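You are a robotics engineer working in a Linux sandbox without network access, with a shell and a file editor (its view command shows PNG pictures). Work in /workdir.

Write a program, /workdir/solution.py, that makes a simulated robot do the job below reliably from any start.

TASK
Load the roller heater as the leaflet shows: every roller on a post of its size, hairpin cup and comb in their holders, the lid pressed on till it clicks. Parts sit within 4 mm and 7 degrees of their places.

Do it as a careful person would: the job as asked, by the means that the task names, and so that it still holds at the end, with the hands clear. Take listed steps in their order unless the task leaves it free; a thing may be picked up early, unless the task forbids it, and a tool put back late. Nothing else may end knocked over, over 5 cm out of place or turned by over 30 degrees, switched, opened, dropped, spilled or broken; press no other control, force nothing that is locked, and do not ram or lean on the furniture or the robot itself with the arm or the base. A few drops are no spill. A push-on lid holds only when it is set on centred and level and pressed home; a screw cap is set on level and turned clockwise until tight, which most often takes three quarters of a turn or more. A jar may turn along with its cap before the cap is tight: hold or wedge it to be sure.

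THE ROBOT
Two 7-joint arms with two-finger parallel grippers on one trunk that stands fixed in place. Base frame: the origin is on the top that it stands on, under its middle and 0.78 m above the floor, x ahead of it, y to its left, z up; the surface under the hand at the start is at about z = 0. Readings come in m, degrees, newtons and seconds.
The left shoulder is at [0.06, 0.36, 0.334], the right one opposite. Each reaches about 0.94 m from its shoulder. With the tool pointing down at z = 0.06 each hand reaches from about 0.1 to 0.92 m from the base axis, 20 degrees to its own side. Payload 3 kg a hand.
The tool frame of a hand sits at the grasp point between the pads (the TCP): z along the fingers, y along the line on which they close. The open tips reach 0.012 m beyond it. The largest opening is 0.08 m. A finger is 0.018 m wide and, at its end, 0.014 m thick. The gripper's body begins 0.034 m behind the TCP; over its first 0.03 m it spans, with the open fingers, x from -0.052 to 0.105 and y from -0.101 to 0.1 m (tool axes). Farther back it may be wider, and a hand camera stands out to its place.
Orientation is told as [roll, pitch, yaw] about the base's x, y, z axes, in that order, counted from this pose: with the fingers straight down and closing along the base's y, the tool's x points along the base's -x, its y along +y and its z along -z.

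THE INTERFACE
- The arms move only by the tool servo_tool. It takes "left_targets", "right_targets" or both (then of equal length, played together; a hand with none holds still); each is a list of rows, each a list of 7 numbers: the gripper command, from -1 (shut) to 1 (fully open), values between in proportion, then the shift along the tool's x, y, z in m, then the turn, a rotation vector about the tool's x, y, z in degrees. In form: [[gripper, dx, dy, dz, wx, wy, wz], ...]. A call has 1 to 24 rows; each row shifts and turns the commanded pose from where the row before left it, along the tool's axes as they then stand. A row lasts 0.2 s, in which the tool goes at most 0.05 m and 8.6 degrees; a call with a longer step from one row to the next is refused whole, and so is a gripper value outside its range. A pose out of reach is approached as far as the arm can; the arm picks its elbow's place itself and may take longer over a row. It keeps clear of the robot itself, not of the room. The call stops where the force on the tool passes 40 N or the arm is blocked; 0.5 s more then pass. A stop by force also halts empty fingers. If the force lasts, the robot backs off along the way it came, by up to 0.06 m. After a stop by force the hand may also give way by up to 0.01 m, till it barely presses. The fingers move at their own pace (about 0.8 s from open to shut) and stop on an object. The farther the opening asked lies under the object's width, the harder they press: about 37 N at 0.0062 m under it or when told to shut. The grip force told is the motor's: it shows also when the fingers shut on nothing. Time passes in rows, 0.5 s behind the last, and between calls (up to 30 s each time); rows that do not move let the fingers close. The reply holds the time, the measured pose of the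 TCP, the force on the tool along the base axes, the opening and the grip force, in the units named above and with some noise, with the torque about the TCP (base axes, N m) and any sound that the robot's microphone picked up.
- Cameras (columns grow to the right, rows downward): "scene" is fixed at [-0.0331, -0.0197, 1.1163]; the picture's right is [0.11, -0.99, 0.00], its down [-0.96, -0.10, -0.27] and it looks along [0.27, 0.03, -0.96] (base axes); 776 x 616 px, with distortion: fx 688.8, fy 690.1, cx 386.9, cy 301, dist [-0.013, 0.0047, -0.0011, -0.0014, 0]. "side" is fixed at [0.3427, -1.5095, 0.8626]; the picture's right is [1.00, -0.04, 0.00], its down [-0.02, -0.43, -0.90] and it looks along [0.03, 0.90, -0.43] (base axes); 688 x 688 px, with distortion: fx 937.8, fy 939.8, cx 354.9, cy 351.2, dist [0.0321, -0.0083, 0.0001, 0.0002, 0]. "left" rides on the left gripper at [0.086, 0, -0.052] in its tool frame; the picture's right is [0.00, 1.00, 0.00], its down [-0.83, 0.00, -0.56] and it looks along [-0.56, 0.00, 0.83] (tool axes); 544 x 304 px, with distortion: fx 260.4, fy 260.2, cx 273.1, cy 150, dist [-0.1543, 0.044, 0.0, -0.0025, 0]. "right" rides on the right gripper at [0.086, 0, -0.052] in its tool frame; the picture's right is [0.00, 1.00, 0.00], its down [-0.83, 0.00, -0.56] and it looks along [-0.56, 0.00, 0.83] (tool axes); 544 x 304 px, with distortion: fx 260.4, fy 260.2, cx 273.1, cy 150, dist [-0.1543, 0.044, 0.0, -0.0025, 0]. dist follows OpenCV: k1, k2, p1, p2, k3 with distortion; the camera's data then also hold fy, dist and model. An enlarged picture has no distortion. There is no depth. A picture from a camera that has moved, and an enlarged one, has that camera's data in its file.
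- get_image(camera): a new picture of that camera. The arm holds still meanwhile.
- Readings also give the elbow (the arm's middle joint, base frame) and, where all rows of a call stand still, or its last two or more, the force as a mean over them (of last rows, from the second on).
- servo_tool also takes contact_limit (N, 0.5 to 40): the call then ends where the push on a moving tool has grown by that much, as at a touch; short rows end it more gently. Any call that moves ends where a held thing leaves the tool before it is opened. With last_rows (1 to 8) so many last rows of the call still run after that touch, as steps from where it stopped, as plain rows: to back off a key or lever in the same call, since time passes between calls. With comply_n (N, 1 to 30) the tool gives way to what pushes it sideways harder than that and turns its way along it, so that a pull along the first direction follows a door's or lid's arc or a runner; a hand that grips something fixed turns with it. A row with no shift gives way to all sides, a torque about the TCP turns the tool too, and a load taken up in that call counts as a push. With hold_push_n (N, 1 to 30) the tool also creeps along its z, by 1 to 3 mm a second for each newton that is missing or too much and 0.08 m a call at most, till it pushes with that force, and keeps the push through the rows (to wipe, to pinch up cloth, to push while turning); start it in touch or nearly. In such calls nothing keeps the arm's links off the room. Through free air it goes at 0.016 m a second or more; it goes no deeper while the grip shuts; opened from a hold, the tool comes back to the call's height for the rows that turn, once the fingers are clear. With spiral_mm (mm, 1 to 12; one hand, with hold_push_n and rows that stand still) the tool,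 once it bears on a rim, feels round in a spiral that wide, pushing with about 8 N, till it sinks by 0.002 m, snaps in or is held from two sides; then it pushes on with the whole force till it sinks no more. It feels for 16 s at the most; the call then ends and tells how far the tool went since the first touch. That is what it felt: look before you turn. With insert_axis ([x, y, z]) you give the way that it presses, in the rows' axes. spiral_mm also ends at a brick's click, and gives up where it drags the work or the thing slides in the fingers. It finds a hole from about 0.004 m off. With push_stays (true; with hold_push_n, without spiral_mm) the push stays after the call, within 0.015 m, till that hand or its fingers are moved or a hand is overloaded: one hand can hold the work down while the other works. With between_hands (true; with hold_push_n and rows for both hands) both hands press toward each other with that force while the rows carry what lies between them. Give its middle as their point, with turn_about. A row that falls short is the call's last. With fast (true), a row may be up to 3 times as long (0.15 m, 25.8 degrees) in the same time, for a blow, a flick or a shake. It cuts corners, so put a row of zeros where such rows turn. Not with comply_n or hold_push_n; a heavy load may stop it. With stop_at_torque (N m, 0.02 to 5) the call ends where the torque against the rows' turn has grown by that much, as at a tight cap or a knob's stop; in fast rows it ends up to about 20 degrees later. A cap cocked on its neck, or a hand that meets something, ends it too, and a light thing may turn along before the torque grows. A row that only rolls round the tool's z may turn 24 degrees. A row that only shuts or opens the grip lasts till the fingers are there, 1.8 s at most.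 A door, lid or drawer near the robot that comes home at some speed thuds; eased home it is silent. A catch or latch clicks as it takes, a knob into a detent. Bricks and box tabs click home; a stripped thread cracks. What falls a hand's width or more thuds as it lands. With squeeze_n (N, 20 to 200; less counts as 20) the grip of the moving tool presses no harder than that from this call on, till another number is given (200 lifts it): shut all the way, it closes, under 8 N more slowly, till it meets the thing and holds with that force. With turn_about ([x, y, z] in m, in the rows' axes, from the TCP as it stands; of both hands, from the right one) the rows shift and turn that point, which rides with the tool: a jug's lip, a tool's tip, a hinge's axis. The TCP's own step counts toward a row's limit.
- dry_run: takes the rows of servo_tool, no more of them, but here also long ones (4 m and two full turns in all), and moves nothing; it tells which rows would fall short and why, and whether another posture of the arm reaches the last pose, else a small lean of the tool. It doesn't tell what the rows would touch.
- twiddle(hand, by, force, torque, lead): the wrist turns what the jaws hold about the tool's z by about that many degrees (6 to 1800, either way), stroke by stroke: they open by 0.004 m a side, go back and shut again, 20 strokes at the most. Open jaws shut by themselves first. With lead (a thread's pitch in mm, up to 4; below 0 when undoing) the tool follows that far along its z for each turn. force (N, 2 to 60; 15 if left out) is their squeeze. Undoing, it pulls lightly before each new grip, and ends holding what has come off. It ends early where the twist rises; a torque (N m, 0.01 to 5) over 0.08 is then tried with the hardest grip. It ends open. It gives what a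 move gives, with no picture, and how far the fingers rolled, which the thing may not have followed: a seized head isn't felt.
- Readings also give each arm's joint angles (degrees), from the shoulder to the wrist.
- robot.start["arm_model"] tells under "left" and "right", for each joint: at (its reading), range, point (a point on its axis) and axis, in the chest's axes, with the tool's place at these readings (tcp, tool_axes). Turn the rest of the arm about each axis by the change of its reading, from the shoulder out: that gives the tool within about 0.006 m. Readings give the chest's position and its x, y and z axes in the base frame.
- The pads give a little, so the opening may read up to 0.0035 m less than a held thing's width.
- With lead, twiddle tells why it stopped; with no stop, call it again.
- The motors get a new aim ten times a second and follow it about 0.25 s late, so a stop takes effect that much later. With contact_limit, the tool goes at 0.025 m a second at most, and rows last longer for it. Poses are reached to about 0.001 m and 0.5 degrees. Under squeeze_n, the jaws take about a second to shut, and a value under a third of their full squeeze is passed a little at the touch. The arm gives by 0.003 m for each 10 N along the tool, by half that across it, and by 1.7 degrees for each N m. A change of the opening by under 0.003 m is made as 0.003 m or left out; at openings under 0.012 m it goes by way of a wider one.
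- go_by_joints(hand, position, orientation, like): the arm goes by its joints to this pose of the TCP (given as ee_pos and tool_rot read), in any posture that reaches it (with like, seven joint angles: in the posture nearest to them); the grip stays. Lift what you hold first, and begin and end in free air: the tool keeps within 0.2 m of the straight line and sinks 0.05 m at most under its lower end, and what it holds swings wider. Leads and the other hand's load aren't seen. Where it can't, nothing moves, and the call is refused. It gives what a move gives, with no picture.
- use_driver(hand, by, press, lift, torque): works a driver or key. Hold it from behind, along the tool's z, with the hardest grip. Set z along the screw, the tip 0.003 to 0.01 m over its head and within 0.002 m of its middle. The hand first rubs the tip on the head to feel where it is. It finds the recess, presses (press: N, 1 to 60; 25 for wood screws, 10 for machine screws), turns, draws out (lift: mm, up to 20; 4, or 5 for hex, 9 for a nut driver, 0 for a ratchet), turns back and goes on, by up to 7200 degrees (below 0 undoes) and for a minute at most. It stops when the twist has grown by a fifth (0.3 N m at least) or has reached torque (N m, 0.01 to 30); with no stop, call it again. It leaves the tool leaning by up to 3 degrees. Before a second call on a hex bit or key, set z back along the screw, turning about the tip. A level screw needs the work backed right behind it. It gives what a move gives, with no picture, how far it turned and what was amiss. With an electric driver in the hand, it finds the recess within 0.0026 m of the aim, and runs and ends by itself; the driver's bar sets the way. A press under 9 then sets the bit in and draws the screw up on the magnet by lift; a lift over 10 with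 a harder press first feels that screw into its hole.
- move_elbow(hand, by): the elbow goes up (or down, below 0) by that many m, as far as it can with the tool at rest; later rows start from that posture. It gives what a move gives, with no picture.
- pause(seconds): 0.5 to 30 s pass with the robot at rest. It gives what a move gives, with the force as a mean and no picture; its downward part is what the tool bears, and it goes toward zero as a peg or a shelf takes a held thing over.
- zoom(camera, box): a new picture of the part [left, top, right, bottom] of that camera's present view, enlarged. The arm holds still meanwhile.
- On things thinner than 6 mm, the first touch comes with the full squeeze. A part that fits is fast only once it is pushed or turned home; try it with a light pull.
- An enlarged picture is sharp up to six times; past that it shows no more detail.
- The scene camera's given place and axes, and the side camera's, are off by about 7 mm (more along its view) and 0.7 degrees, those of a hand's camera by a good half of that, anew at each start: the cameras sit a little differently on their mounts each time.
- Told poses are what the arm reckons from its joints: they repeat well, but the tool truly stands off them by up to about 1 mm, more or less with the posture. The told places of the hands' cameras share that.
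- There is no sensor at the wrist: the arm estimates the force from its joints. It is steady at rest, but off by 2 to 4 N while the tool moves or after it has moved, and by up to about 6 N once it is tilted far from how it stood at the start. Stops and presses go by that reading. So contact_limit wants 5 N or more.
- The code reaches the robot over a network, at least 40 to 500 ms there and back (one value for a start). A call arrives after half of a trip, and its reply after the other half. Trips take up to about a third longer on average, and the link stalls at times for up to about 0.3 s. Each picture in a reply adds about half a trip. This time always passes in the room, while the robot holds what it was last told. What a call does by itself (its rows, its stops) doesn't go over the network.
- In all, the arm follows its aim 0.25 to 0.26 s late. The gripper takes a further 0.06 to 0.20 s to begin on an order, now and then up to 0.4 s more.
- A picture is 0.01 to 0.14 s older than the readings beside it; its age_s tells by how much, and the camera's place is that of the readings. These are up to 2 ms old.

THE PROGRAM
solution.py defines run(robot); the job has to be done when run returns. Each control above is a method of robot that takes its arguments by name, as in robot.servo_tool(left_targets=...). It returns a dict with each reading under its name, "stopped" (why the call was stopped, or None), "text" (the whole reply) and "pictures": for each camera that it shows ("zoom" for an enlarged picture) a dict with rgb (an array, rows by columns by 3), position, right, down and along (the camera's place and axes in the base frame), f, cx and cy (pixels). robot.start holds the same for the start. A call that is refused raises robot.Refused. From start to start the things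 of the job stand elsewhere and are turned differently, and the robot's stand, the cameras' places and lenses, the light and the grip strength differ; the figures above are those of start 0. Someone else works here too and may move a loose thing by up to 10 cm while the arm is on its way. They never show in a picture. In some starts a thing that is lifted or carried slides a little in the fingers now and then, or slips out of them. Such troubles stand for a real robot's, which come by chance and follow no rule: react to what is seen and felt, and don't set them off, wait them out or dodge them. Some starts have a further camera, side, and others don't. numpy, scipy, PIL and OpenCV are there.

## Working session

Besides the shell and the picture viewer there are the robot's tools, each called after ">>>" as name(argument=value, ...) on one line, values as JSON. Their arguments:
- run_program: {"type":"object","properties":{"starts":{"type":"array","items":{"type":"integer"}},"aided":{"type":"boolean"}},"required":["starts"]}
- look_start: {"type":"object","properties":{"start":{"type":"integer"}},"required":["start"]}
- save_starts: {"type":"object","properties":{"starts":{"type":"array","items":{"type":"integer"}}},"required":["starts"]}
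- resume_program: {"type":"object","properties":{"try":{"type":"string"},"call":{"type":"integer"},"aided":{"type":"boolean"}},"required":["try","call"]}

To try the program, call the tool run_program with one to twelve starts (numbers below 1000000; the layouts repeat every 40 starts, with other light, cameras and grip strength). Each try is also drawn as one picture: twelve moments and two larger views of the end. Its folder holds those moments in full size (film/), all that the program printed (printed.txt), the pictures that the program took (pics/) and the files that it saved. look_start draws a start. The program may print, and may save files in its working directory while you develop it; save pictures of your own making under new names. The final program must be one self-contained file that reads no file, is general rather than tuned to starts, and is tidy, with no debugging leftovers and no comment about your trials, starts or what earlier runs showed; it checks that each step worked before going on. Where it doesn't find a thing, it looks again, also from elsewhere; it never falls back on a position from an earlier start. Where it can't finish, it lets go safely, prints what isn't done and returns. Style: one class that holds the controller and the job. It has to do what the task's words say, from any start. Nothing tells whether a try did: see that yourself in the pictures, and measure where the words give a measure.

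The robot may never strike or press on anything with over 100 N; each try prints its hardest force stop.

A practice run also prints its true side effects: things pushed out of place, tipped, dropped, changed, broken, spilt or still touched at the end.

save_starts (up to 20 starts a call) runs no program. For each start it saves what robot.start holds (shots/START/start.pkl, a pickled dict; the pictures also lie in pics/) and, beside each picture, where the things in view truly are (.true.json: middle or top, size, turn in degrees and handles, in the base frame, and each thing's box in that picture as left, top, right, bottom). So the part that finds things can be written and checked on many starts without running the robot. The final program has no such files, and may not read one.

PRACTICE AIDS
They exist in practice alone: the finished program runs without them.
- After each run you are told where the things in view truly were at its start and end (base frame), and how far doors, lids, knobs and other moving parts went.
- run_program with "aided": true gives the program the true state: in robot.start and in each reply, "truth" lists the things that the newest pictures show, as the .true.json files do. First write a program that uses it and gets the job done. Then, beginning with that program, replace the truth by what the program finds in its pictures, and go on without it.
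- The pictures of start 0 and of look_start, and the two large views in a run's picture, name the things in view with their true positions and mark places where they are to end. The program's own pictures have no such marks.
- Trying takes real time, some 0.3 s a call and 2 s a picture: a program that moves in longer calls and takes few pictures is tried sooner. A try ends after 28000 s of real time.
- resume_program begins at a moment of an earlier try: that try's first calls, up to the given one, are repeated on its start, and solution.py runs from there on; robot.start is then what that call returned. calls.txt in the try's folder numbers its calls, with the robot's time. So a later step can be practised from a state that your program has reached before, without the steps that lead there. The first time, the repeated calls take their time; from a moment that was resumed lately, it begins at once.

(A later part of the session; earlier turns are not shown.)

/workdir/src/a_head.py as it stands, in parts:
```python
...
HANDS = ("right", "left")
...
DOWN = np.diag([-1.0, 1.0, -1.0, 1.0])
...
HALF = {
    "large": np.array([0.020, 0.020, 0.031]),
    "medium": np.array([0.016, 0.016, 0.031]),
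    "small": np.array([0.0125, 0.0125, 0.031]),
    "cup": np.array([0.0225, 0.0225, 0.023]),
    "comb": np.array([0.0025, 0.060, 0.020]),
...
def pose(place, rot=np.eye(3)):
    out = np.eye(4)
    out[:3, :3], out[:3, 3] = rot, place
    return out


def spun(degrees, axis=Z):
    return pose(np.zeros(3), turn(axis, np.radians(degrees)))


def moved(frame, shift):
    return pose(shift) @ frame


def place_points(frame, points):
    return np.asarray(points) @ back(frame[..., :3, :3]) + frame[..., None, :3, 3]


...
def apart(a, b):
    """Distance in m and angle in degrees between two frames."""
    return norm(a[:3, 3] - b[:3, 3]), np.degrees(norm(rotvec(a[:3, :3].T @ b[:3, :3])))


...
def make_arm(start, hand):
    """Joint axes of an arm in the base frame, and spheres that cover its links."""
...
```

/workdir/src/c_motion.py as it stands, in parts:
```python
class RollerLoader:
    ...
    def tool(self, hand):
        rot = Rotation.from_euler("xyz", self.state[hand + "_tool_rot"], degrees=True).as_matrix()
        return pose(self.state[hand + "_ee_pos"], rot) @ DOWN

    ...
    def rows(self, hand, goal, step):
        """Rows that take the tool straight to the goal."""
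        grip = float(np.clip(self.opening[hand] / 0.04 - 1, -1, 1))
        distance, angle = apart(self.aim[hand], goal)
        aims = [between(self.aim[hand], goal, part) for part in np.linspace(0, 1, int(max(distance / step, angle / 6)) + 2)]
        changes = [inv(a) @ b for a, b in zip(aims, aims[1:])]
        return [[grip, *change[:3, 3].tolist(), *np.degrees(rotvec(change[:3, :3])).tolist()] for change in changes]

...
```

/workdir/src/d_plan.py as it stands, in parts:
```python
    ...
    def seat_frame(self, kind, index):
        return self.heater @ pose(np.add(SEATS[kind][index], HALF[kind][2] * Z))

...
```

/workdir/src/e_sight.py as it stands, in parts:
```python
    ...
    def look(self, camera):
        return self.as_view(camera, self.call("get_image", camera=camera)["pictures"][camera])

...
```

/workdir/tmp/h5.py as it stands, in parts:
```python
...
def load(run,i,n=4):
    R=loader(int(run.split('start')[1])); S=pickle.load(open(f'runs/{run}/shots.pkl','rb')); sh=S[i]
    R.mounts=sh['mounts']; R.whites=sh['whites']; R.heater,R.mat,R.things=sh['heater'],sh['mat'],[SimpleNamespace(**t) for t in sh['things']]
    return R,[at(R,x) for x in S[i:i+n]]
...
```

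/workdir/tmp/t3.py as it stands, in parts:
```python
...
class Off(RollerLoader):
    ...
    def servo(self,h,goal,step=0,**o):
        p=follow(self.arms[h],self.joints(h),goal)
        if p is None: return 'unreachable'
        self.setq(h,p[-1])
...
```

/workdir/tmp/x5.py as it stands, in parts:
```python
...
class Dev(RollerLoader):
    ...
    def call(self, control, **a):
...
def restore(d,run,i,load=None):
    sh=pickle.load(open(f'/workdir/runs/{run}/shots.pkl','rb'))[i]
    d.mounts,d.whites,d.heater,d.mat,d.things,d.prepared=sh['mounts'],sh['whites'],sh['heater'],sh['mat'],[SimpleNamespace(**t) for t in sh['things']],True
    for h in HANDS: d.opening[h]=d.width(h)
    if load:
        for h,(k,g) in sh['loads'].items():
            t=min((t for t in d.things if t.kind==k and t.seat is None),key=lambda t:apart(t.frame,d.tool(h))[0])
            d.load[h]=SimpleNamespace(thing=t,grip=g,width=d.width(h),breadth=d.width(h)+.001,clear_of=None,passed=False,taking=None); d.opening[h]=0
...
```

```bash
cd /workdir; cat src/f_job.py; cat tmp/dev.py tmp/x5.py tmp/m_all.py tmp/m_e5.py
```

```text
    # ------------------------------------------------------------ handling

    def close_on(self, hand, thing, grasp, opening):
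        """Shuts the fingers and checks that they hold the thing."""
        self.grip(hand, 0, squeeze_n=SQUEEZE.get(thing.kind, 40))
        short = span(thing.kind, grasp) - self.width(hand)
        if not -0.0025 < short < 0.0035:
            self.grip(hand, opening)
            raise Setback(f"the {hand} hand did not get hold of the {thing.kind} part")
        self.load[hand] = SimpleNamespace(thing=thing, grip=settled(thing.kind, inv(self.tool(hand)) @ thing.frame),
                                          width=self.width(hand), breadth=self.width(hand) + 2 * max(short, 0),
                                          clear_of=None, passed=False, taking=self.attempt)

    def release(self, hand, room):
        """Opens the fingers by that much and goes up."""
        load, self.load[hand] = self.load[hand], None
        load.thing.frame = self.tool(hand) @ load.grip
        self.grip(hand, min(0.08, load.breadth + room))
        self.servo(hand, moved(self.tool(hand), 0.05 * Z))

    def take(self, plan):
        """Looks at the thing from close by, grips it and lifts it."""
        hand, thing = plan.hand, plan.thing
        self.clicked = False
        self.grip(hand, plan.opening)
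        self.begin(plan)
        views = [self.look(hand)]
        self.sight(thing, views, required=False)
        if not self.reachable(hand, thing.frame @ plan.grasp):
            raise Setback(f"the {hand} hand does not reach the {thing.kind} part")
        self.move(hand, moved(thing.frame @ plan.grasp, 0.04 * Z), contact_limit=15)
        self.sight(thing, views + [self.look(hand)])
        goal = thing.frame @ plan.grasp
        if self.hand_gap(goal, plan.opening, self.solids([thing])) < 0:
            raise Setback(f"no room for the fingers at the {thing.kind} part")
        self.move(hand, moved(goal, 0.025 * Z), contact_limit=15)
        if self.servo(hand, goal, step=0.009, contact_limit=10):
            if apart(self.tool(hand), goal)[0] > 0.004:
                raise Setback(f"the {hand} hand met something on its way to the {thing.kind} part")
            self.move(hand, moved(self.tool(hand), 0.001 * Z))
        self.close_on(hand, thing, plan.grasp, plan.opening)
        self.load[hand].clear_of = plan.clear_of
        height = 0.03 if thing.kind == "lid" and plan.clear_of else plan.above[2, 3] - plan.goal[2, 3]
        self.move(hand, moved(goal, height * Z))

    def hand_over(self, meeting):
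        """Passes the load to the other hand, which takes it by its top."""
        giver, taker = meeting.offer.hand, meeting.take.hand
        load = self.load[giver]
        opening = span(load.thing.kind, meeting.top) + 0.016
        self.arrange(giver, meeting.offer.low, PARK)
        self.grip(taker, opening)
        self.travel(taker, meeting.take.q)
        try:
            self.sight_load(giver, [self.look(taker), self.look(giver)])
            load.thing.frame = self.tool(giver) @ load.grip
            goal = load.thing.frame @ meeting.top
            self.move(taker, goal @ pose(-0.03 * Z))
            self.check_load(giver)
            self.move(taker, goal, contact_limit=10)
            self.close_on(taker, load.thing, meeting.top, opening)
        except Setback:
            self.servo(taker, meeting.take.above)
            raise
        self.load[giver], self.load[taker].passed = None, True
        self.grip(giver, load.breadth + 0.016)
        self.move(giver, meeting.offer.above)
        self.servo(taker, goal @ pose(-0.03 * Z))
        self.travel(giver, PARK)

    def set_down(self, hand):
        thing, grip = self.load[hand].thing, self.load[hand].grip
        kind = thing.kind
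        plan = can_stand(kind, inv(grip)) and self.resting(hand, lying=False)
        plan = plan or kind in ROUND and abs(grip[2, 2]) < 0.85 and self.resting(hand, lying=True)
        if not plan:
            raise Setback(f"no free place for the {kind} part")
        self.begin(plan)
        self.move(hand, moved(plan.goal, 0.015 * Z), contact_limit=15)
        self.servo(hand, moved(plan.goal, -0.004 * Z), step=0.005, contact_limit=6)
        self.release(hand, 0.012)
        thing.frame = plan.goal @ grip

    def lower(self, hand, goal, lift):
        """Lowers the load to that lift over the goal and tells whether it got there; if it caught, it is raised again."""
        kind = self.load[hand].thing.kind
        entry, inside = ENTRY.get(kind, (0.044, 0.02))
        self.servo(hand, moved(goal, (entry + 0.008) * Z), contact_limit=7)
        self.clicked = False
        self.servo(hand, moved(goal, (lift or -0.004) * Z), step=0.005, contact_limit=7)
        height = self.tool(hand)[2, 3] - goal[2, 3]
        if height < inside and (kind != "lid" or self.press_home(hand)):
            return True
        self.servo(hand, moved(self.tool(hand), max(entry + 0.008 - height, 0.004) * Z))
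        return False

    def thread(self, hand, goal, lift):
        """Dips one corner of the comb into the slot, slides it to the slot's end and lowers the rest there.

        Tells whether it went in; if it caught, it is raised again."""
        grip = self.load[hand].grip
        end = np.sign(place_points(inv(grip), [-0.01 * X])[0, 1])
        corner = grip @ pose(HALF["comb"] * [0, end, -1])
        slot = goal @ corner
        dip = slot @ pose([0, -0.007 * end, 0.007]) @ spun(-6 * end, X) @ inv(corner)
        self.move(hand, moved(dip, 0.02 * Z), contact_limit=15)
        self.servo(hand, dip, step=0.002, contact_limit=6)
        if self.tool(hand)[2, 3] - dip[2, 3] < 0.005:
            self.servo(hand, moved(self.aim[hand], 0.015 * end * slot[:3, 1]), step=0.0007, contact_limit=5)
            level = pose((self.aim[hand] @ corner)[:3, 3], slot[:3, :3]) @ inv(corner)
            if not self.servo(hand, level, step=0.0015, contact_limit=7):
                self.servo(hand, moved(level, (goal[2, 3] + lift - level[2, 3]) * Z), step=0.003, contact_limit=7)
                return True
        self.move(hand, moved(self.tool(hand), 0.02 * Z))
        return False

    def seat(self, plan):
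        """Brings the load into its seat and lets it go."""
        hand, load = plan.hand, self.load[plan.hand]
        kind = load.thing.kind
        self.begin(plan)
        view = self.look(hand)
        self.sight_heater([view])
        self.sight_load(hand, [view])
        goal = self.seat_frame(kind, plan.seat) @ spun(plan.spin) @ inv(load.grip)
        self.move(hand, moved(goal, (self.tool(hand)[2, 3] - goal[2, 3]) * Z))
        insert, shifts = (self.thread, SIDESTEPS) if kind == "comb" else (self.lower, PLAY.get(kind, 0.003) * FEELING)
        if not any(insert(hand, moved(goal, self.heater[:3, :2] @ shift), plan.lift) for shift in shifts):
            raise Setback(f"the {kind} part does not go into its seat")
        load.thing.seat = plan.seat
        self.release(hand, 0.006)
        load.thing.frame = self.seat_frame(kind, plan.seat)
        if kind == "comb" and self.check_comb(load.thing):
            raise Setback("one end of the comb has stayed up")

    def press_home(self, hand):
        """Presses the lid down, harder and harder; tells whether it has clicked."""
        for force in (12, 18, 24, 30, 30):
            if not self.clicked:
                self.call("servo_tool", **{hand + "_targets": self.rows(hand, self.aim[hand], 1) * 7}, hold_push_n=force)
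                self.aim[hand] = self.tool(hand)
        if not self.clicked:
            self.servo(hand, moved(self.tool(hand), -0.014 * Z), step=0.001)
        return self.clicked

    def deliver(self, hand):
        """Takes the next step with what the hand holds."""
        load = self.load[hand]
        plan = not load.clear_of and self.seating(hand)
        easy = plan and plan.cost < EASY
        meeting = not (easy or load.clear_of or load.passed) and self.meeting(hand)
        if meeting:
            self.hand_over(meeting)
        elif plan and (plan.cost < EASY + DETOUR_COST or load.thing.kind in FLAT):
            self.seat(plan)
        else:
            self.failures += [load.taking] if load.taking else []
            self.set_down(hand)

    def recover(self, setback):
        """Notes what has failed and lifts a hand that is down among the things."""
        print(f"Setback: {setback}")
        self.setbacks += 1
        self.failures += [self.attempt] if self.attempt else []
        for hand in HANDS:
            tool, load = self.tool(hand), self.load[hand]
            lowest = (tool @ load.grip)[2, 3] - HALF[load.thing.kind][2] if load else tool[2, 3] - 0.02
            if lowest < CARRY_HEIGHT - 0.005:
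                with suppress(Setback):
                    self.servo(hand, moved(tool, (CARRY_HEIGHT - lowest) * Z))

    def park(self, posture=PARK):
        for hand in sorted(HANDS, key=lambda hand: self.tool(hand)[2, 3]):
            self.travel(hand, posture)

    # ------------------------------------------------------------ the job

    def step(self):
        """Does the next step of the job; tells whether there was one."""
        self.attempt = None
        if not self.prepared:
            self.prepare()
        for hand in HANDS:
            if self.load[hand]:
                self.deliver(hand)
                return True
        self.park()
        views = self.tiles()
        self.survey(views)
        kind = next((thing.kind for kind in SEATS for thing in self.things if thing.kind == kind and thing.seat is None), None)
        if kind is None or not self.free_seats("lid"):
            return False
        loose = [thing for thing in self.things if thing.kind == kind and thing.seat is None]
        standing = [thing for thing in loose if thing.frame[2, 2] > 0.7]
        if not standing:
            loose = [loose[self.setbacks % len(loose)]]
            self.inspect(loose[0])
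        if kind == "comb" and self.setbacks:
            self.check_comb(loose[0], views)
        self.take(self.choose(standing or loose))
        return True

    def let_go(self):
        """Sets down whatever a hand still holds and takes both hands away."""
        for hand in HANDS:
            try:
                if self.load[hand]:
                    self.set_down(hand)
                self.travel(hand, PARK)
            except Setback as setback:
                print(f"Setback: {setback}")

    def run(self):
        for hand in HANDS:
            self.servo(hand, moved(self.tool(hand), [-0.08, 0, 0.1]), 0.045)
        seated = 0
        while self.setbacks < 8 and self.state["time_s"] < TIME_LIMIT:
            try:
                if not self.step():
                    break
            except Setback as setback:
                self.recover(setback)
            if sum(thing.seat is not None for thing in self.things) > seated:
                seated, self.setbacks, self.failures = seated + 1, 0, []
        self.let_go()
        undone = [f"{kind} ({len(self.free_seats(kind))})" for kind in SEATS if self.free_seats(kind)]
        print("Not loaded: " + ", ".join(undone) if undone else "The heater is loaded and its lid has clicked.")


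def run(robot):
    RollerLoader(robot).run()
KINDS={'large hair roller':'large','medium hair roller':'medium','small hair roller':'small','hairpin cup':'cup','setting comb':'comb','clear heater lid':'lid'}
def from_truth(truth):
    things=[]; heater=None
    for t in truth:
        if t['name']=='roller heater': heater=pose([t['centre'][0],t['centre'][1],MAT_TOP])@spun(t['yaw']+90)
        if t['name'] not in KINDS: continue
        k=KINDS[t['name']]; c=np.array(t['centre'],float)
        if t['tilt']>45:
            a=np.radians(t['yaw']+90); f=along_axis(c,np.array([np.cos(a),np.sin(a),0]))
        elif k=='lid': f=pose(c-0.010*Z)@spun(t['yaw']+90)
        elif k=='comb': f=pose(c)@spun(t['yaw']+90)
        else: f=pose(c)
        things.append(SimpleNamespace(kind=k,frame=f,seat=None))
    return heater,things

import time, pickle, traceback
np.set_printoptions(precision=4,suppress=True,linewidth=200)
def dl(a,b): return np.round(np.r_[(a[:3,3]-b[:3,3])*1000],1)
class Dev(RollerLoader):
    tag=''; truth=None; refused=0
    def call(self, control, **a):
        if self.state['time_s']>1700 or self.n>1200: raise RuntimeError('watchdog')
        try: r=super().call(control,**a)
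        except Setback as e:
            self.n+=0; self.refused+=1; print('  REFUSED',a.get('hand'),a.get('position'),str(e)[:150])
            if self.refused>300: raise RuntimeError('watchdog')
            raise
        h=a.get('hand') or ('left' if 'left_targets' in a else 'right' if 'right_targets' in a else None)
        o={k:v for k,v in a.items() if 'targets' not in k and k not in('like','position','orientation','hand')}
        self.n+=1
        if control in('zoom','get_image'):
            cam=a['camera']; self.truth=r.get('truth') or self.truth
            self.shots.append(dict(tag=self.tag,cam=cam,pic=r['pictures']['zoom' if control=='zoom' else cam],truth=r.get('truth'),tools={h:self.tool(h) for h in HANDS},q={h:self.joints(h) for h in HANDS},w={h:self.width(h) for h in HANDS},loads={h:(l.thing.kind,l.grip) for h,l in self.load.items() if l},things=[dict(vars(t)) for t in self.things],heater=self.heater,mat=self.mat,mounts=dict(self.mounts),whites={k:v.copy() for k,v in self.whites.items()}))
            if control!='zoom': print('  SNAP',len(self.shots)-1,cam,self.tag)
        elif control=='dry_run': pass
        elif h and (control!='go_by_joints' or r['stopped']): print(f"  #{self.n} {control[:5]} {h[0]} {o} t={r['time_s']} p={r[h+'_ee_pos']} rot={r[h+'_tool_rot']} F={r[h+'_contact_force']} T={r[h+'_wrist_torque']} w={r[h+'_gripper_width']} g={r[h+'_grasp_force']} stop={r['stopped']}",[l for l in r['text'].split('\n') if 'heard' in l.lower()])
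        return r
    def err(self,t,f=None):
        f=t.frame if f is None else f
        if not self.truth: return ''
        c=[x for x in from_truth(self.truth)[1] if x.kind==t.kind]
        return dl(f,min(c,key=lambda x:apart(x.frame,f)[0]).frame) if c else 'unseen'
    def tiles(self): self.tag='survey'; return super().tiles()
    def survey(self,v):
        n=len(self.shots)-4; super().survey(v)
        print('SURVEY shots',n,len(self.shots)-1,'missing',{k:self.missing(k) for k in SEATS if self.missing(k)},'seated',sum(t.seat is not None for t in self.things))
    def calibrate(self,a,b):
        super().calibrate(a,b); print('CALIB',len(b),self.heater[:3,3],np.degrees(rotvec(self.heater[:3,:3])),'mat',(inv(self.heater)@self.mat)[:3,3],self.whites)
    def move_heater(self,f): print('HEATER MOVES',dl(f,self.heater),apart(f,self.heater)[1]); super().move_heater(f)
    def check_comb(self,t,v=()):
        self.tag='combcheck'; self.verbose=True
        try: return super().check_comb(t,v)
        finally: self.verbose=False
    verbose=False
    def judge(self,t,f,v):
        p=super().judge(t,f,v)
        if self.verbose: print('  COMBFIT',np.round(p,2),f[:3,3]*1000,np.degrees(f[2,:2]).round(1),self.truth and tru(self,'comb'))
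        return p
    def inspect(self,t): self.tag='inspect'; super().inspect(t)
    def recheck(self,things,views):
        g=super().recheck(things,views)
        for t in g: print('  GONE',t.kind,t.frame[:3,3],t.seat,vars(self.place(t,t.frame,views,.005)).get('score'),'err',self.err(t))
        return g
    def sight(self,t,views,required=True):
        b=t.frame; super().sight(t,views,required); print('  SIGHT',t.kind,'moved',dl(t.frame,b),'err',self.err(t),np.round(self.judge(t,t.frame,views[-1:]),2))
    def sight_load(self,h,views):
        l=self.load[h]; g=l.grip; super().sight_load(h,views); f=self.tool(h)@l.grip
        print('  LOAD',l.thing.kind,'slid',dl(l.grip,g),round(apart(l.grip,g)[1],1),'err',self.err(l.thing,f),np.round(self.judge(l.thing,f,views),2))
    def take(self,p):
        print('TAKE',p.thing.kind,p.thing.frame[:3,3],'lying' if abs(p.thing.frame[2,2])<.7 else '',p.hand,round(p.cost,1),round(p.gap,4),'aside' if p.clear_of else ''); self.tag='take '+p.thing.kind; super().take(p)
    def seat(self,p):
        print('SEAT',p.hand,p.seat,p.lift,round(p.cost,1),round(p.gap,4)); self.tag='seat '+self.load[p.hand].thing.kind; super().seat(p)
    def lower(self,h,g,l):
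        r=super().lower(h,g,l)
        if not r: print('  CAUGHT',self.load[h].thing.kind)
        return r
    def thread(self,h,g,l):
        r=super().thread(h,g,l); print('  THREAD' if r else '  CAUGHT comb',dl(self.tool(h),g)); return r
    def set_down(self,h): print('SETDOWN'); super().set_down(h)
    def hand_over(self,m): print('MEET'); self.tag='meet'; super().hand_over(m)
def run(robot):
    import sys; sys.stdout=open('log.txt','w',buffering=1)
    d=Dev(robot); d.shots=[]; d.n=0
    try: MAIN(d)
    except Exception: traceback.print_exc(file=sys.stdout)
    finally:
        sys.stdout=sys.__stdout__; pickle.dump(d.shots,open('shots.pkl','wb'))
        L=open('log.txt').read().splitlines(); print('\n'.join(l[:160] for l in L if l.startswith(('Setback','Not','The','Trace','  CAUGHT')) or 'Error' in l))
def restore(d,run,i,load=None):
    sh=pickle.load(open(f'/workdir/runs/{run}/shots.pkl','rb'))[i]
    d.mounts,d.whites,d.heater,d.mat,d.things,d.prepared=sh['mounts'],sh['whites'],sh['heater'],sh['mat'],[SimpleNamespace(**t) for t in sh['things']],True
    for h in HANDS: d.opening[h]=d.width(h)
    if load:
        for h,(k,g) in sh['loads'].items():
            t=min((t for t in d.things if t.kind==k and t.seat is None),key=lambda t:apart(t.frame,d.tool(h))[0])
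            d.load[h]=SimpleNamespace(thing=t,grip=g,width=d.width(h),breadth=d.width(h)+.001,clear_of=None,passed=False,taking=None); d.opening[h]=0
def tru(d,name): return [(t['centre'],t['yaw'],t['tilt']) for t in d.truth if name in t['name']]
def MAIN(d): d.run()
def MAIN(d):
    import json
    run,i=json.load(open('/workdir/tmp/arg.json'))
    s=int(run.split('start')[1])
    st0=pickle.load(open(f'/workdir/shots/{s%40}/start.pkl','rb')); d.arms={h:make_arm(st0,h) for h in HANDS}
    first=pickle.load(open(f'/workdir/runs/{run}/shots.pkl','rb'))[0]['pic']
    d.robot.start=dict(d.robot.start,pictures={'scene':first})
    restore(d,run,i,True)
    for h in HANDS:
        if d.load[h]: d.load[h].passed=True
    d.setbacks=1; n=sum(t.seat is not None for t in d.things)
    for _ in range(12):
        try: d.step()
        except Setback as e: d.recover(e)
        if sum(t.seat is not None for t in d.things)>n: break
    print('The end',sum(t.seat is not None for t in d.things),n)
```

```bash
cd /workdir; ls runs | tail -15; grep -nE "TAKE comb" runs/032_start244/log.txt | head -3; n=$(grep -nE "COMBFIT|comb" runs/032_start244/log.txt | head -1 | cut -d: -f1); tail -n +$((n-5)) runs/032_start244/log.txt | cut -c1-210 | grep -v COMBFIT | head -90
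```

```text
029_start254
030_start237
031_start237
032_start237
032_start241
032_start242
032_start244
032_start245
032_start246
032_start249
032_start251
032_start252
032_start254
032_start261
032_start262
418:TAKE comb [0.1979 0.3289 0.0274]  right 13.7 0.0117 
  #440 servo l {'contact_limit': 7} t=885.2 p=[0.2751, -0.0378, 0.0849] rot=[-0.2, -0.1, -134.8] F=[0.2, -0.6, 3.0] T=[0.19, -0.06, 0.0] w=0.0449 g=23.7 stop=stopped in row 5 (left hand): the force on the tool 
  #441 servo l {} t=886.5 p=[0.2748, -0.0374, 0.0849] rot=[-0.2, -0.2, -134.7] F=[-0.5, -0.3, 2.3] T=[0.21, -0.12, -0.1] w=0.0508 g=0.1 stop=None []
  #442 servo l {} t=888.0 p=[0.2747, -0.0371, 0.1347] rot=[-0.2, -0.2, -134.7] F=[-1.7, 0.4, 0.8] T=[0.27, -0.18, -0.12] w=0.0508 g=0.1 stop=None []
HEATER MOVES [2.  0.2 0.2] 0.1591893561490581
SURVEY shots 129 132 missing {} seated 11
Setback: no way to take the comb part
SURVEY shots 133 136 missing {} seated 11
  SNAP 137 right combcheck
Setback: no way to take the comb part
SURVEY shots 138 141 missing {} seated 11
  SNAP 142 right combcheck
Setback: no way to take the comb part
SURVEY shots 143 146 missing {} seated 11
  SNAP 147 right combcheck
Setback: no way to take the comb part
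SURVEY shots 148 151 missing {} seated 11
  SNAP 152 right combcheck
Setback: no way to take the comb part
SURVEY shots 153 156 missing {} seated 11
  SNAP 157 right combcheck
Setback: no way to take the comb part
SURVEY shots 158 161 missing {} seated 11
  SNAP 162 right combcheck
TAKE lid [0.343  0.3511 0.0509]  right 16.5 0.0911 aside
  #515 servo r {} t=1035.6 p=[0.245, 0.3095, 0.1586] rot=[0.1, -12.1, 155.4] F=[0.8, -0.7, -0.3] T=[0.09, 0.11, 0.07] w=0.0317 g=0.0 stop=None []
  SNAP 163 right take lid
  SIGHT lid moved [1.  0.7 1.5] err  [1.  0.7]
  #523 servo r {'contact_limit': 15} t=1055.9 p=[0.3444, 0.3513, 0.1489] rot=[0.0, 0.0, 90.0] F=[0.7, -0.6, 1.7] T=[0.24, 0.25, 0.1] w=0.0317 g=0.1 stop=None []
  SNAP 164 right take lid
  SIGHT lid moved [-0.3 -0.2  0.4] err  [0.98 0.61]
  #525 servo r {'contact_limit': 15} t=1058.0 p=[0.3444, 0.3516, 0.1346] rot=[0.0, 0.0, 90.0] F=[-0.9, -0.5, 2.4] T=[0.03, 0.08, 0.12] w=0.0317 g=0.1 stop=None []
  #526 servo r {'contact_limit': 10} t=1059.9 p=[0.3438, 0.3512, 0.11] rot=[0.0, 0.0, 90.0] F=[-0.6, 1.1, 2.5] T=[0.05, 0.02, 0.09] w=0.0317 g=0.0 stop=None []
  #527 servo r {'squeeze_n': 40} t=1061.4 p=[0.3441, 0.351, 0.1101] rot=[0.2, -0.2, 90.0] F=[-0.6, 0.7, 1.7] T=[0.05, -0.11, 0.04] w=0.0139 g=30.2 stop=None []
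  #528 servo r {} t=1062.7 p=[0.3441, 0.3513, 0.1402] rot=[0.3, -0.1, 90.1] F=[0.3, 1.1, -1.8] T=[0.01, 0.17, 0.09] w=0.0139 g=29.7 stop=None []
SETDOWN
  #530 servo r {'contact_limit': 15} t=1066.3 p=[0.4048, 0.3607, 0.1233] rot=[0.0, 0.1, 90.1] F=[-2.0, 0.3, 0.3] T=[0.04, -0.05, 0.12] w=0.0139 g=29.5 stop=None []
  #531 servo r {'contact_limit': 6} t=1068.2 p=[0.4056, 0.3609, 0.1103] rot=[0.1, 0.0, 90.1] F=[-0.3, 0.1, 0.1] T=[0.1, 0.0, 0.19] w=0.0139 g=30.0 stop=stopped in row 4 (right hand): the force on the tool chang
  #532 servo r {} t=1069.8 p=[0.4056, 0.361, 0.1105] rot=[0.1, 0.0, 90.2] F=[-0.2, 0.1, 1.7] T=[0.02, -0.02, 0.15] w=0.0258 g=0.1 stop=None []
  #533 servo r {} t=1071.3 p=[0.4062, 0.3608, 0.1603] rot=[0.1, 0.0, 90.2] F=[-0.1, -0.5, -0.8] T=[0.06, 0.14, 0.04] w=0.0258 g=0.1 stop=None []
  REFUSED right [0.4890349970697707, 0.08598710867447612, 0.4054371252146892] go_by_joints was refused: it found no way there; nothing moved
SURVEY shots 165 168 missing {} seated 11
  REFUSED right [0.2194767382985216, 0.3195961413112445, 0.1663525156981402] go_by_joints was refused: it found no way there; nothing moved
  REFUSED right [0.2194767382985216, 0.3195961413112445, 0.1663525156981402] go_by_joints was refused: it found no way there; nothing moved
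  #545 servo r {} t=1106.0 p=[0.2244, 0.317, 0.168] rot=[0.4, 0.3, 155.3] F=[0.3, -1.7, 0.6] T=[0.18, 0.05, 0.09] w=0.0258 g=0.1 stop=None []
Setback: the right hand ended 6 mm from its goal (None)
SURVEY shots 169 172 missing {} seated 11
  SNAP 173 right combcheck
TAKE comb [0.1979 0.3289 0.0274]  right 13.7 0.0117 
  #557 servo r {} t=1129.2 p=[0.2443, 0.352, 0.1589] rot=[0.0, -11.9, -154.3] F=[0.3, 1.4, -0.1] T=[-0.02, 0.08, -0.01] w=0.0208 g=0.0 stop=None []
  SNAP 174 right take comb
  SIGHT comb moved [ 0.9 -0.  -0.1] err  [1. 1.]
  #564 servo r {'contact_limit': 15} t=1148.4 p=[0.2032, 0.277, 0.0836] rot=[-9.7, 36.3, -96.0] F=[1.2, -1.2, 2.0] T=[0.09, -0.04, 0.22] w=0.0208 g=0.1 stop=None []
  SNAP 175 right take comb
  SIGHT comb moved [-0.1 -0.   0.1] err  [0.97 1.  ]
  #566 servo r {'contact_limit': 15} t=1150.6 p=[0.2038, 0.2767, 0.0687] rot=[-9.6, 36.3, -96.0] F=[0.6, 0.2, 1.8] T=[0.02, 0.17, 0.3] w=0.0208 g=0.0 stop=None []
  #567 servo r {'contact_limit': 10} t=1152.5 p=[0.2039, 0.2766, 0.044] rot=[-9.7, 36.3, -96.1] F=[0.6, -0.9, 1.8] T=[0.11, -0.04, 0.32] w=0.0208 g=0.1 stop=None []
  #568 servo r {'squeeze_n': 40} t=1154.1 p=[0.2031, 0.2769, 0.0439] rot=[-9.9, 36.3, -96.1] F=[-2.5, 0.5, 1.5] T=[0.09, 0.03, 0.3] w=0.005 g=30.0 stop=None []
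  #569 servo r {} t=1156.0 p=[0.2037, 0.2762, 0.1541] rot=[-9.8, 36.3, -96.0] F=[0.3, -0.5, -0.4] T=[0.1, 0.0, 0.12] w=0.005 g=29.8 stop=None []
SEAT right 0 0.003 8.8 0.0068
  SNAP 176 right seat comb
  LOAD comb slid [0. 0. 0.] 0.0 err  [0.83 0.8 ]
  #574 servo r {} t=1166.8 p=[0.1976, 0.1453, 0.1687] rot=[-0.1, 35.8, 90.4] F=[0.6, 0.7, 0.1] T=[0.12, 0.12, 0.08] w=0.005 g=29.8 stop=None []
  #575 servo r {'contact_limit': 15} t=1168.3 p=[0.1974, 0.1445, 0.1543] rot=[0.2, 37.4, 90.4] F=[-0.4, -0.6, 1.7] T=[0.48, 0.12, 0.15] w=0.005 g=30.2 stop=None []
Setback: the right hand ended 46 mm from its goal (None)
  #576 servo r {} t=1169.5 p=[0.1975, 0.1446, 0.1632] rot=[0.2, 37.4, 90.5] F=[-1.3, 0.5, 0.2] T=[0.22, 0.03, 0.2] w=0.005 g=30.2 stop=None []
SETDOWN
  #579 servo r {'contact_limit': 15} t=1178.3 p=[0.3195, -0.2383, 0.0615] rot=[0.0, 36.1, -0.2] F=[1.5, -0.5, -0.4] T=[0.15, 0.12, 0.11] w=0.005 g=29.9 stop=None []
  #580 servo r {'contact_limit': 6} t=1180.4 p=[0.3204, -0.238, 0.0442] rot=[0.0, 36.3, -0.2] F=[1.8, 0.1, 0.8] T=[0.08, 0.1, 0.17] w=0.005 g=29.9 stop=stopped in row 4 (right hand): the force on the tool chang
  #581 servo r {} t=1181.8 p=[0.3202, -0.2381, 0.0442] rot=[0.0, 36.3, -0.2] F=[1.8, 0.0, 0.4] T=[0.08, 0.12, 0.17] w=0.017 g=0.2 stop=None []
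  #582 servo r {} t=1183.3 p=[0.32, -0.2381, 0.094] rot=[-0.1, 36.2, -0.2] F=[3.2, 0.1, -0.4] T=[0.13, 0.27, -0.02] w=0.017 g=0.0 stop=None []
Not loaded: comb (1), lid (1)
```

```bash
cd /workdir; cat tmp/h5.py; cat tmp/p1.py | head -20; cat tmp/build.sh; grep -vE "^  #" runs/019_start124/log.txt | grep -iE "comb|SEAT" | tail -8 | cut -c1-200
```

```text
exec(open('tmp/v.py').read())
def load(run,i,n=4):
    R=loader(int(run.split('start')[1])); S=pickle.load(open(f'runs/{run}/shots.pkl','rb')); sh=S[i]
    R.mounts=sh['mounts']; R.whites=sh['whites']; R.heater,R.mat,R.things=sh['heater'],sh['mat'],[SimpleNamespace(**t) for t in sh['things']]
    return R,[at(R,x) for x in S[i:i+n]]
def crop(R,V,p,items=(),k=2,h=170):
    v=min(V,key=lambda v:norm(pixels(v,p)-np.array(v.rgb.shape[1::-1])/2)); im=np.pad(draw(v,items,k,R),((400,400),(400,400),(0,0))); c=(pixels(v,p)*k).astype(int)+400
    return im[c[1]-h:c[1]+h,c[0]-h:c[0]+h]
def sheet(out,n):
    while len(out)%n: out.append(out[0]*0)
    cv2.imwrite('tmp/m0.png',np.vstack([np.hstack(out[i:i+n]) for i in range(0,len(out),n)]))
if __name__=='__main__':
    out=[]
    for i in (21,46,60,90,113,133,140):
        R,V=load('019_start40',i); out.append(crop(R,V,np.array([.33,-.11,.03]),k=1))
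    R,V=load('019_start50',104); t=[t for t in R.things if t.kind=='cup'][0]; out.append(crop(R,V,t.frame[:3,3],[(t,t.frame)],3))
    sheet(out,4)
import re
def sub(f,a,b,n=1):
    s=open('src/'+f).read(); assert s.count(a)>=1,(f,a); assert n==0 or s.count(a)==n,(f,a,s.count(a)); open('src/'+f,'w').write(s.replace(a,b))
A,B,C,D,E,F='a_head.py b_vision.py c_motion.py d_plan.py e_sight.py f_job.py'.split()
cd /workdir; cat src/*.py tmp/dev.py tmp/x5.py tmp/$1.py > solution.py; python -c "import ast;ast.parse(open('solution.py').read())"
  SIGHT comb moved [-0.9 -1.  -0.3] err  [1. 1.]
SEAT right 0 0.003 8.7 0.0069
  SNAP 110 right seat comb
  LOAD comb slid [0. 0. 0.] 0.0 err  [0.92 0.8 ]
SURVEY shots 111 114 missing {} seated 12
SEAT right 0 0 0.7 0.019
  SNAP 117 right seat lid
SURVEY shots 118 121 missing {} seated 13
```

```bash
cd /workdir; cat tmp/v.py | head -40; grep -A12 "SNAP 110" runs/019_start124/log.txt | cut -c1-170; sed -n 570,580p runs/032_start244/calls.txt | cut -c1-250
```

```text
import sys,json,pickle,time,glob
exec(''.join(open(f).read() for f in sorted(glob.glob('src/*.py')))); exec(open('tmp/dev.py').read())
np.set_printoptions(precision=2,suppress=True,linewidth=190)
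def loader(s):
    return RollerLoader(SimpleNamespace(start=pickle.load(open(f'shots/{s%40}/start.pkl','rb'))))
def at(R,shot):
    for h in HANDS:
        R.state[h+'_joint angles']=np.degrees(shot['q'][h]); R.state[h+'_gripper_width']=shot['w'][h]; T=shot['tools'][h]
        R.state[h+'_ee_pos']=T[:3,3]; R.state[h+'_tool_rot']=Rotation.from_matrix((T@DOWN)[:3,:3]).as_euler('xyz',degrees=True)
    return R.as_view(shot['cam'],shot['pic'])
def draw(view,items,k=2,R=None):
    im=cv2.resize(np.clip(view.rgb[:,:,::-1]*1.2,0,255).astype(np.uint8),None,fx=k,fy=k,interpolation=cv2.INTER_CUBIC)
    for t,f in items:
        e=edge_marks(view,t.kind,f,.0014); hid=hidden(view.frame[:3,3],e.points,R.screens(view,t)) if R else e.shown*False
        for p,m,h in zip(pixels(view,e.points[e.shown]),e.marks[e.shown],hid[e.shown]):
            if abs(p).max()<3000: cv2.circle(im,tuple(int(v) for v in (((p+.5)*k-.5)*8)),10,(255,128,0) if h else (0,255,0) if m>.5 else (0,0,255),-1,cv2.LINE_AA,3)
    return im
def delta(a,b): return np.r_[(a[:3,3]-b[:3,3])*1000,np.degrees(rotvec(a[:3,:3]@b[:3,:3].T))]
HEAT=SimpleNamespace(kind='heater')
  SNAP 110 right seat comb
  LOAD comb slid [0. 0. 0.] 0.0 err  [0.92 0.8 ]
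  #369 servo r {} t=612.5 p=[0.1975, 0.1456, 0.168] rot=[-0.1, 36.0, 89.9] F=[0.1, 1.1, -2.0] T=[-0.33, 0.01, 0.09] w=0.0048 g=26.2 stop=None []
  #370 servo r {'contact_limit': 7} t=615.9 p=[0.1972, 0.1452, 0.1022] rot=[-0.2, 36.0, 89.9] F=[0.3, 1.9, -2.5] T=[-0.46, 0.16, 0.24] w=0.0048 g=26.1 stop=None []
  #371 servo r {'contact_limit': 7} t=617.4 p=[0.1979, 0.1459, 0.0836] rot=[-0.1, 36.0, 89.9] F=[-0.8, 0.1, -0.8] T=[-0.29, 0.03, 0.18] w=0.0048 g=26.0 stop=None []
  #372 servo r {} t=619.0 p=[0.1979, 0.1458, 0.0836] rot=[-0.1, 36.0, 89.9] F=[-0.9, 0.0, -0.6] T=[-0.3, 0.03, 0.19] w=0.0112 g=0.1 stop=None []
  #373 servo r {} t=620.4 p=[0.1979, 0.1456, 0.1337] rot=[-0.1, 35.9, 89.9] F=[2.6, 1.8, -2.2] T=[-0.45, 0.32, -0.16] w=0.0112 g=0.1 stop=None []
SURVEY shots 111 114 missing {} seated 12
TAKE lid [0.4041 0.3599 0.0532]  right 1.2 0.0346 
  #381 servo r {} t=632.3 p=[0.3983, -0.5963, 0.5314] rot=[0.1, 0.1, 0.0] F=[-0.9, 0.9, -2.3] T=[-0.29, 0.01, -0.11] w=0.03 g=0.1 stop=None []
  SNAP 115 right take lid
  SIGHT lid moved [ 1.8  0.2 -0.3] err  [1.   0.74]
  #386 servo r {} t=640.4 p=[0.4058, 0.36, 0.1514] rot=[0.0, -0.1, 89.8] F=[-2.5, -1.5, 0.1] T=[0.08, -0.13, -0.2] w=0.03 g=0.1 stop=None []
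570 1161.0 s go_by_joints
571 1162.1 s go_by_joints
572 1165.0 s go_by_joints
573 1165.4 s get_image
574 1166.8 s servo_tool
575 1168.3 s servo_tool
576 1169.5 s servo_tool
577 1172.6 s go_by_joints
578 1174.8 s go_by_joints
579 1178.3 s servo_tool
580 1180.4 s servo_tool
```

```bash
cd /workdir; cat > tmp/k1.py <<'E'
__name__='x'; exec(open('tmp/h5.py').read())
for run,i in (('032_start244',176),('019_start124',110)):
    S=pickle.load(open(f'runs/{run}/shots.pkl','rb')); sh=S[i]
    print(run,{h:np.degrees(q).round(1) for h,q in sh['q'].items()}, sh['tools']['right'][:3,3], sh['heater'][:3,3])
E
OMP_NUM_THREADS=1 python tmp/k1.py; sed -n 350,390p src/a_head.py
```

```text
032_start244 {'right': array([ 34.1,  41.9,  52.5, 100. , -32.4,  93.4,   9.1]), 'left': array([-120.2,  -25.1,   -3.7,  115.1,   -1.5,   89.9,  -33.6])} [0.2  0.15 0.17] [0.28 0.05 0.01]
019_start124 {'right': array([ 34.5,  41.8,  51.9,  99.7, -32. ,  93.5,   9.2]), 'left': array([-120.1,  -25. ,   -3.6,  114.9,   -1.8,   90.1,  -33.4])} [0.2  0.15 0.17] [0.28 0.05 0.01]


def limit_room(arm, q):
    return np.minimum(q - arm.limits[:, 0], arm.limits[:, 1] - q).min(-1)


def effort(arm, q):
    """How awkward postures are."""
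    return np.abs(q - READY) @ EFFORT + 4 * np.maximum(0, 0.25 - limit_room(arm, q))


def swing(axis, a, b):
    """The angle about the axis that takes a toward b."""
    a, b = (v - axis * dot(v, axis)[..., None] for v in (a, b))
    return np.arctan2(dot(axis, np.cross(a, b)), dot(a, b))


def two_swings(outer, inner, a, b, sign):
    """The angles about two crossing axes that take a to b; not a number where there are none."""
    k, normal = outer @ inner, np.cross(outer, inner)
    alpha = (k * dot(inner, a) - dot(outer, b)) / (k * k - 1)
    beta = (k * dot(outer, b) - dot(inner, a)) / (k * k - 1)
    rest = (dot(a, a) - alpha ** 2 - beta ** 2 - 2 * alpha * beta * k) / (normal @ normal)
    gamma = sign * np.sqrt(np.where(rest >= 0, rest, np.nan))
    middle = alpha[..., None] * outer + beta[..., None] * inner + gamma[..., None] * normal
    return swing(outer, middle, b), swing(inner, a, middle)


def solutions(arm, goal, last):
    """All postures that put the tool at the goal with the last joint at one of these angles."""
    shoulder, _, _, elbow, wrist, _, flange = arm.points
    d7 = last - arm.q0[6]
    rot, undo = goal[:3, :3] @ arm.tool[:3, :3].T, turn(arm.axes[6], -d7)
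    wrist_rot = rot @ undo
    reach = shoulder - goal[:3, 3] - (undo @ (wrist - flange) + flange - arm.tool[:3, 3]) @ rot.T
    fore, upper = wrist - elbow, shoulder - elbow
    cosine = (fore @ fore + upper @ upper - dot(reach, reach)) / (2 * norm(fore) * norm(upper))
    bend = swing(arm.axes[3], fore, upper)
    d4 = bend - np.sign(bend) * np.arccos(np.where(np.abs(cosine) <= 1, cosine, np.nan))
    elbow_rot = turn(arm.axes[3], d4)
    found = []
```

```bash
cd /workdir; cat > tmp/m_k2.py <<'E'
def MAIN(d):
    run,i='032_start244',176
    st0=pickle.load(open(f'/workdir/shots/4/start.pkl','rb')); d.arms={h:make_arm(st0,h) for h in HANDS}
    restore(d,run,i,True)
    hand='right'; load=d.load[hand]; grip=load.grip
    spin=min((0,180),key=lambda s:apart(d.seat_frame('comb',0)@spun(s)@inv(grip),d.tool(hand))[1])
    goal=d.seat_frame('comb',0)@spun(spin)@inv(grip)
    print('The goal',goal[:3,3])
    end = np.sign(place_points(inv(grip), [-0.01 * X])[0, 1])
    corner = grip @ pose(HALF["comb"] * [0, end, -1])
    slot = goal @ corner
    for name,g in (('goal',goal),('dip+',moved(slot @ pose([0, -0.007 * end, 0.007]) @ spun(-6 * end, X) @ inv(corner),.02*Z)),('dip',slot @ pose([0, -0.007 * end, 0.007]) @ spun(-6 * end, X) @ inv(corner))):
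        print('The',name,g[:3,3],np.degrees(Rotation.from_matrix((g@DOWN)[:3,:3]).as_euler('xyz')),d.call('dry_run',right_targets=d.rows(hand,g,.01))['text'].replace('\n',' | '))
    g=moved(slot @ pose([0, -0.007 * end, 0.007]) @ spun(-6 * end, X) @ inv(corner),.02*Z)
    d.servo(hand,g,contact_limit=15); print(d.state['text'])
    d.servo(hand,g); print(d.state['text'])
    d.look('scene')
E
sh tmp/build.sh m_k2
```

```text
(no output)
```

>>> resume_program(try="032_start244", call=574)

```text
start 244: the program ran to its end; ended at 1159 s after 6 calls; force stops 0; side effects: hr comb is still touched; picture: runs/033_start244/film.png
truly, at the start (base frame, m): roller heater middle [0.283, 0.048, 0.052], turned -90.0 degrees; large hair roller middle [0.199, -0.291, 0.04], turned -90.0 degrees; large hair roller middle [0.27, -0.147, 0.04], turned -90.0 degrees; large hair roller middle [0.342, -0.219, 0.04], turned -90.0 degrees; large hair roller middle [0.414, -0.147, 0.04], turned -90.0 degrees; medium hair roller middle [0.198, -0.147, 0.04], turned -90.0 degrees; medium hair roller middle [0.312, -0.381, 0.04], turned -98.0 degrees; medium hair roller middle [0.414, -0.219, 0.04], turned -90.0 degrees; small hair roller middle [0.198, -0.219, 0.04], turned -90.0 degrees; small hair roller middle [0.27, -0.219, 0.04], turned -90.0 degrees; small hair roller middle [0.252, -0.381, 0.04], turned -47.0 degrees; hairpin cup middle [0.343, -0.291, 0.032], turned -90.0 degrees; setting comb middle [0.198, 0.328, 0.029], turned -90.0 degrees; clear heater lid middle [0.343, 0.35, 0.062], turned -90.0 degrees; leaflet middle [0.61, 0.04, 0.133], turned -90.0 degrees; iron heat dial middle [0.445, -0.485, 0.085], turned to 0.0 degrees (shut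 0.0, open 270.0)
truly, at the end (base frame, m): roller heater middle [0.283, 0.048, 0.052], turned -90.0 degrees; large hair roller middle [0.356, 0.018, 0.081], turned -15.0 degrees; large hair roller middle [0.356, 0.142, 0.081], turned -60.0 degrees; large hair roller middle [0.356, -0.044, 0.081], turned -104.0 degrees; large hair roller middle [0.356, 0.08, 0.081], turned -105.0 degrees; medium hair roller middle [0.302, 0.142, 0.081], turned -30.0 degrees; medium hair roller middle [0.302, 0.028, 0.081], turned -37.0 degrees; medium hair roller middle [0.302, 0.085, 0.081], turned 45.0 degrees; small hair roller middle [0.25, 0.084, 0.081], turned 0.0 degrees; small hair roller middle [0.25, 0.028, 0.081], turned -15.0 degrees; small hair roller middle [0.251, 0.142, 0.081], turned 0.0 degrees; hairpin cup middle [0.275, -0.037, 0.073], turned -121.0 degrees; setting comb middle [0.198, 0.093, 0.139], turned 90.0 degrees; clear heater lid middle [0.408, 0.362, 0.061], turned -90.0 degrees; green felt board middle [0.314, 0.048, 0.011], turned -90.0 degrees; leaflet middle [0.61, 0.04, 0.133], turned -90.0 degrees
truly, parts that move: iron heat dial turns from 0 (shut) to 270 (open) degrees: 0 at the start, 0 to 0 on the way, 0 at the end; case lid turns from 0 (shut) to 102 (open) degrees: 102 at the start, 102 to 102 on the way, 102 at the end
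The goal [0.1975 0.1454 0.0805]
The goal [0.1975 0.1454 0.0805] [ 0.     36.0833 90.2044] every row is in reach
The dip+ [0.1975 0.1424 0.1081] [ 0.     42.0833 90.2044] right hand would fall short: row 3, 4, 5, 6, 7 (row 3: the arm would meet the other arm; short by 0.00
The dip [0.1975 0.1424 0.0881] [ 0.     42.0833 90.2044] every row is in reach
```

```bash
cd /workdir; grep -v "^  #" runs/033_start244/log.txt | cut -c1-600 | head -60
```

```text
The goal [0.1975 0.1454 0.0805]
The goal [0.1975 0.1454 0.0805] [ 0.     36.0833 90.2044] every row is in reach
The dip+ [0.1975 0.1424 0.1081] [ 0.     42.0833 90.2044] right hand would fall short: row 3, 4, 5, 6, 7 (row 3: the arm would meet the other arm; short by 0.009 m and 1.0 degrees; another posture of the arm reaches the last pose)
The dip [0.1975 0.1424 0.0881] [ 0.     42.0833 90.2044] every row is in reach
time_s: 1156.9
left_ee_pos: [-0.1766, 0.6987, 0.5308]
left_tool_rot: [0.2, -0.2, 89.8]
left_contact_force: [0.6, 0.1, 1.4]
left_wrist_torque: [0.2, -0.01, -0.08]
left_gripper_width: 0.0508
left_grasp_force: 0.1
left_joint angles: [-120.2, -25.2, -3.6, 115.2, -1.6, 89.7, -33.6]
left_elbow: [0.086, 0.305, 0.655]
right_ee_pos: [0.1978, 0.1445, 0.1537]
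right_tool_rot: [0.0, 37.4, 90.1]
right_contact_force: [-1.4, 1.2, 1.2]
right_wrist_torque: [0.21, -0.11, 0.12]
right_gripper_width: 0.005
right_grasp_force: 29.7
right_joint angles: [35.5, 43.8, 51.0, 98.9, -32.9, 94.0, 9.6]
right_elbow: [0.2321, -0.1592, 0.526]
right hand out of reach, approached as far as the arm can: row 1 (row 1: the arm would meet the other arm; short by 0.005 m and 1.0 degrees)
right joints allow a turn about the tool's z of: [50.0, -240.0]
chest position: [-0.0, 0.0002, 0.334]
chest axes: [[1.0, 0.0, 0.0], [0.0, 1.0, 0.0], [0.0, 0.0, 1.0]]
time_s: 1158.1
left_ee_pos: [-0.1766, 0.6987, 0.5308]
left_tool_rot: [0.2, -0.2, 89.8]
left_contact_force: [0.5, -0.1, 1.3]
left_wrist_torque: [0.21, -0.04, -0.07]
left_gripper_width: 0.0508
left_grasp_force: 0.0
left_joint angles: [-120.2, -25.2, -3.6, 115.2, -1.6, 89.7, -33.6]
left_elbow: [0.086, 0.305, 0.655]
right_ee_pos: [0.1978, 0.1445, 0.1538]
right_tool_rot: [0.0, 37.4, 90.1]
right_contact_force: [-1.3, 1.2, 1.2]
right_wrist_torque: [0.22, -0.09, 0.13]
right_gripper_width: 0.005
right_grasp_force: 30.0
right_joint angles: [35.4, 43.8, 51.0, 98.9, -32.9, 94.0, 9.6]
right_elbow: [0.2321, -0.1592, 0.526]
right hand out of reach, approached as far as the arm can: row 1 (row 1: the arm would meet the other arm; short by 0.023 m and 2.0 degrees)
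right joints allow a turn about the tool's z of: [50.0, -240.0]
chest position: [-0.0, 0.0002, 0.334]
chest axes: [[1.0, 0.0, 0.0], [0.0, 1.0, 0.0], [0.0, 0.0, 1.0]]
  SNAP 0 scene 
```

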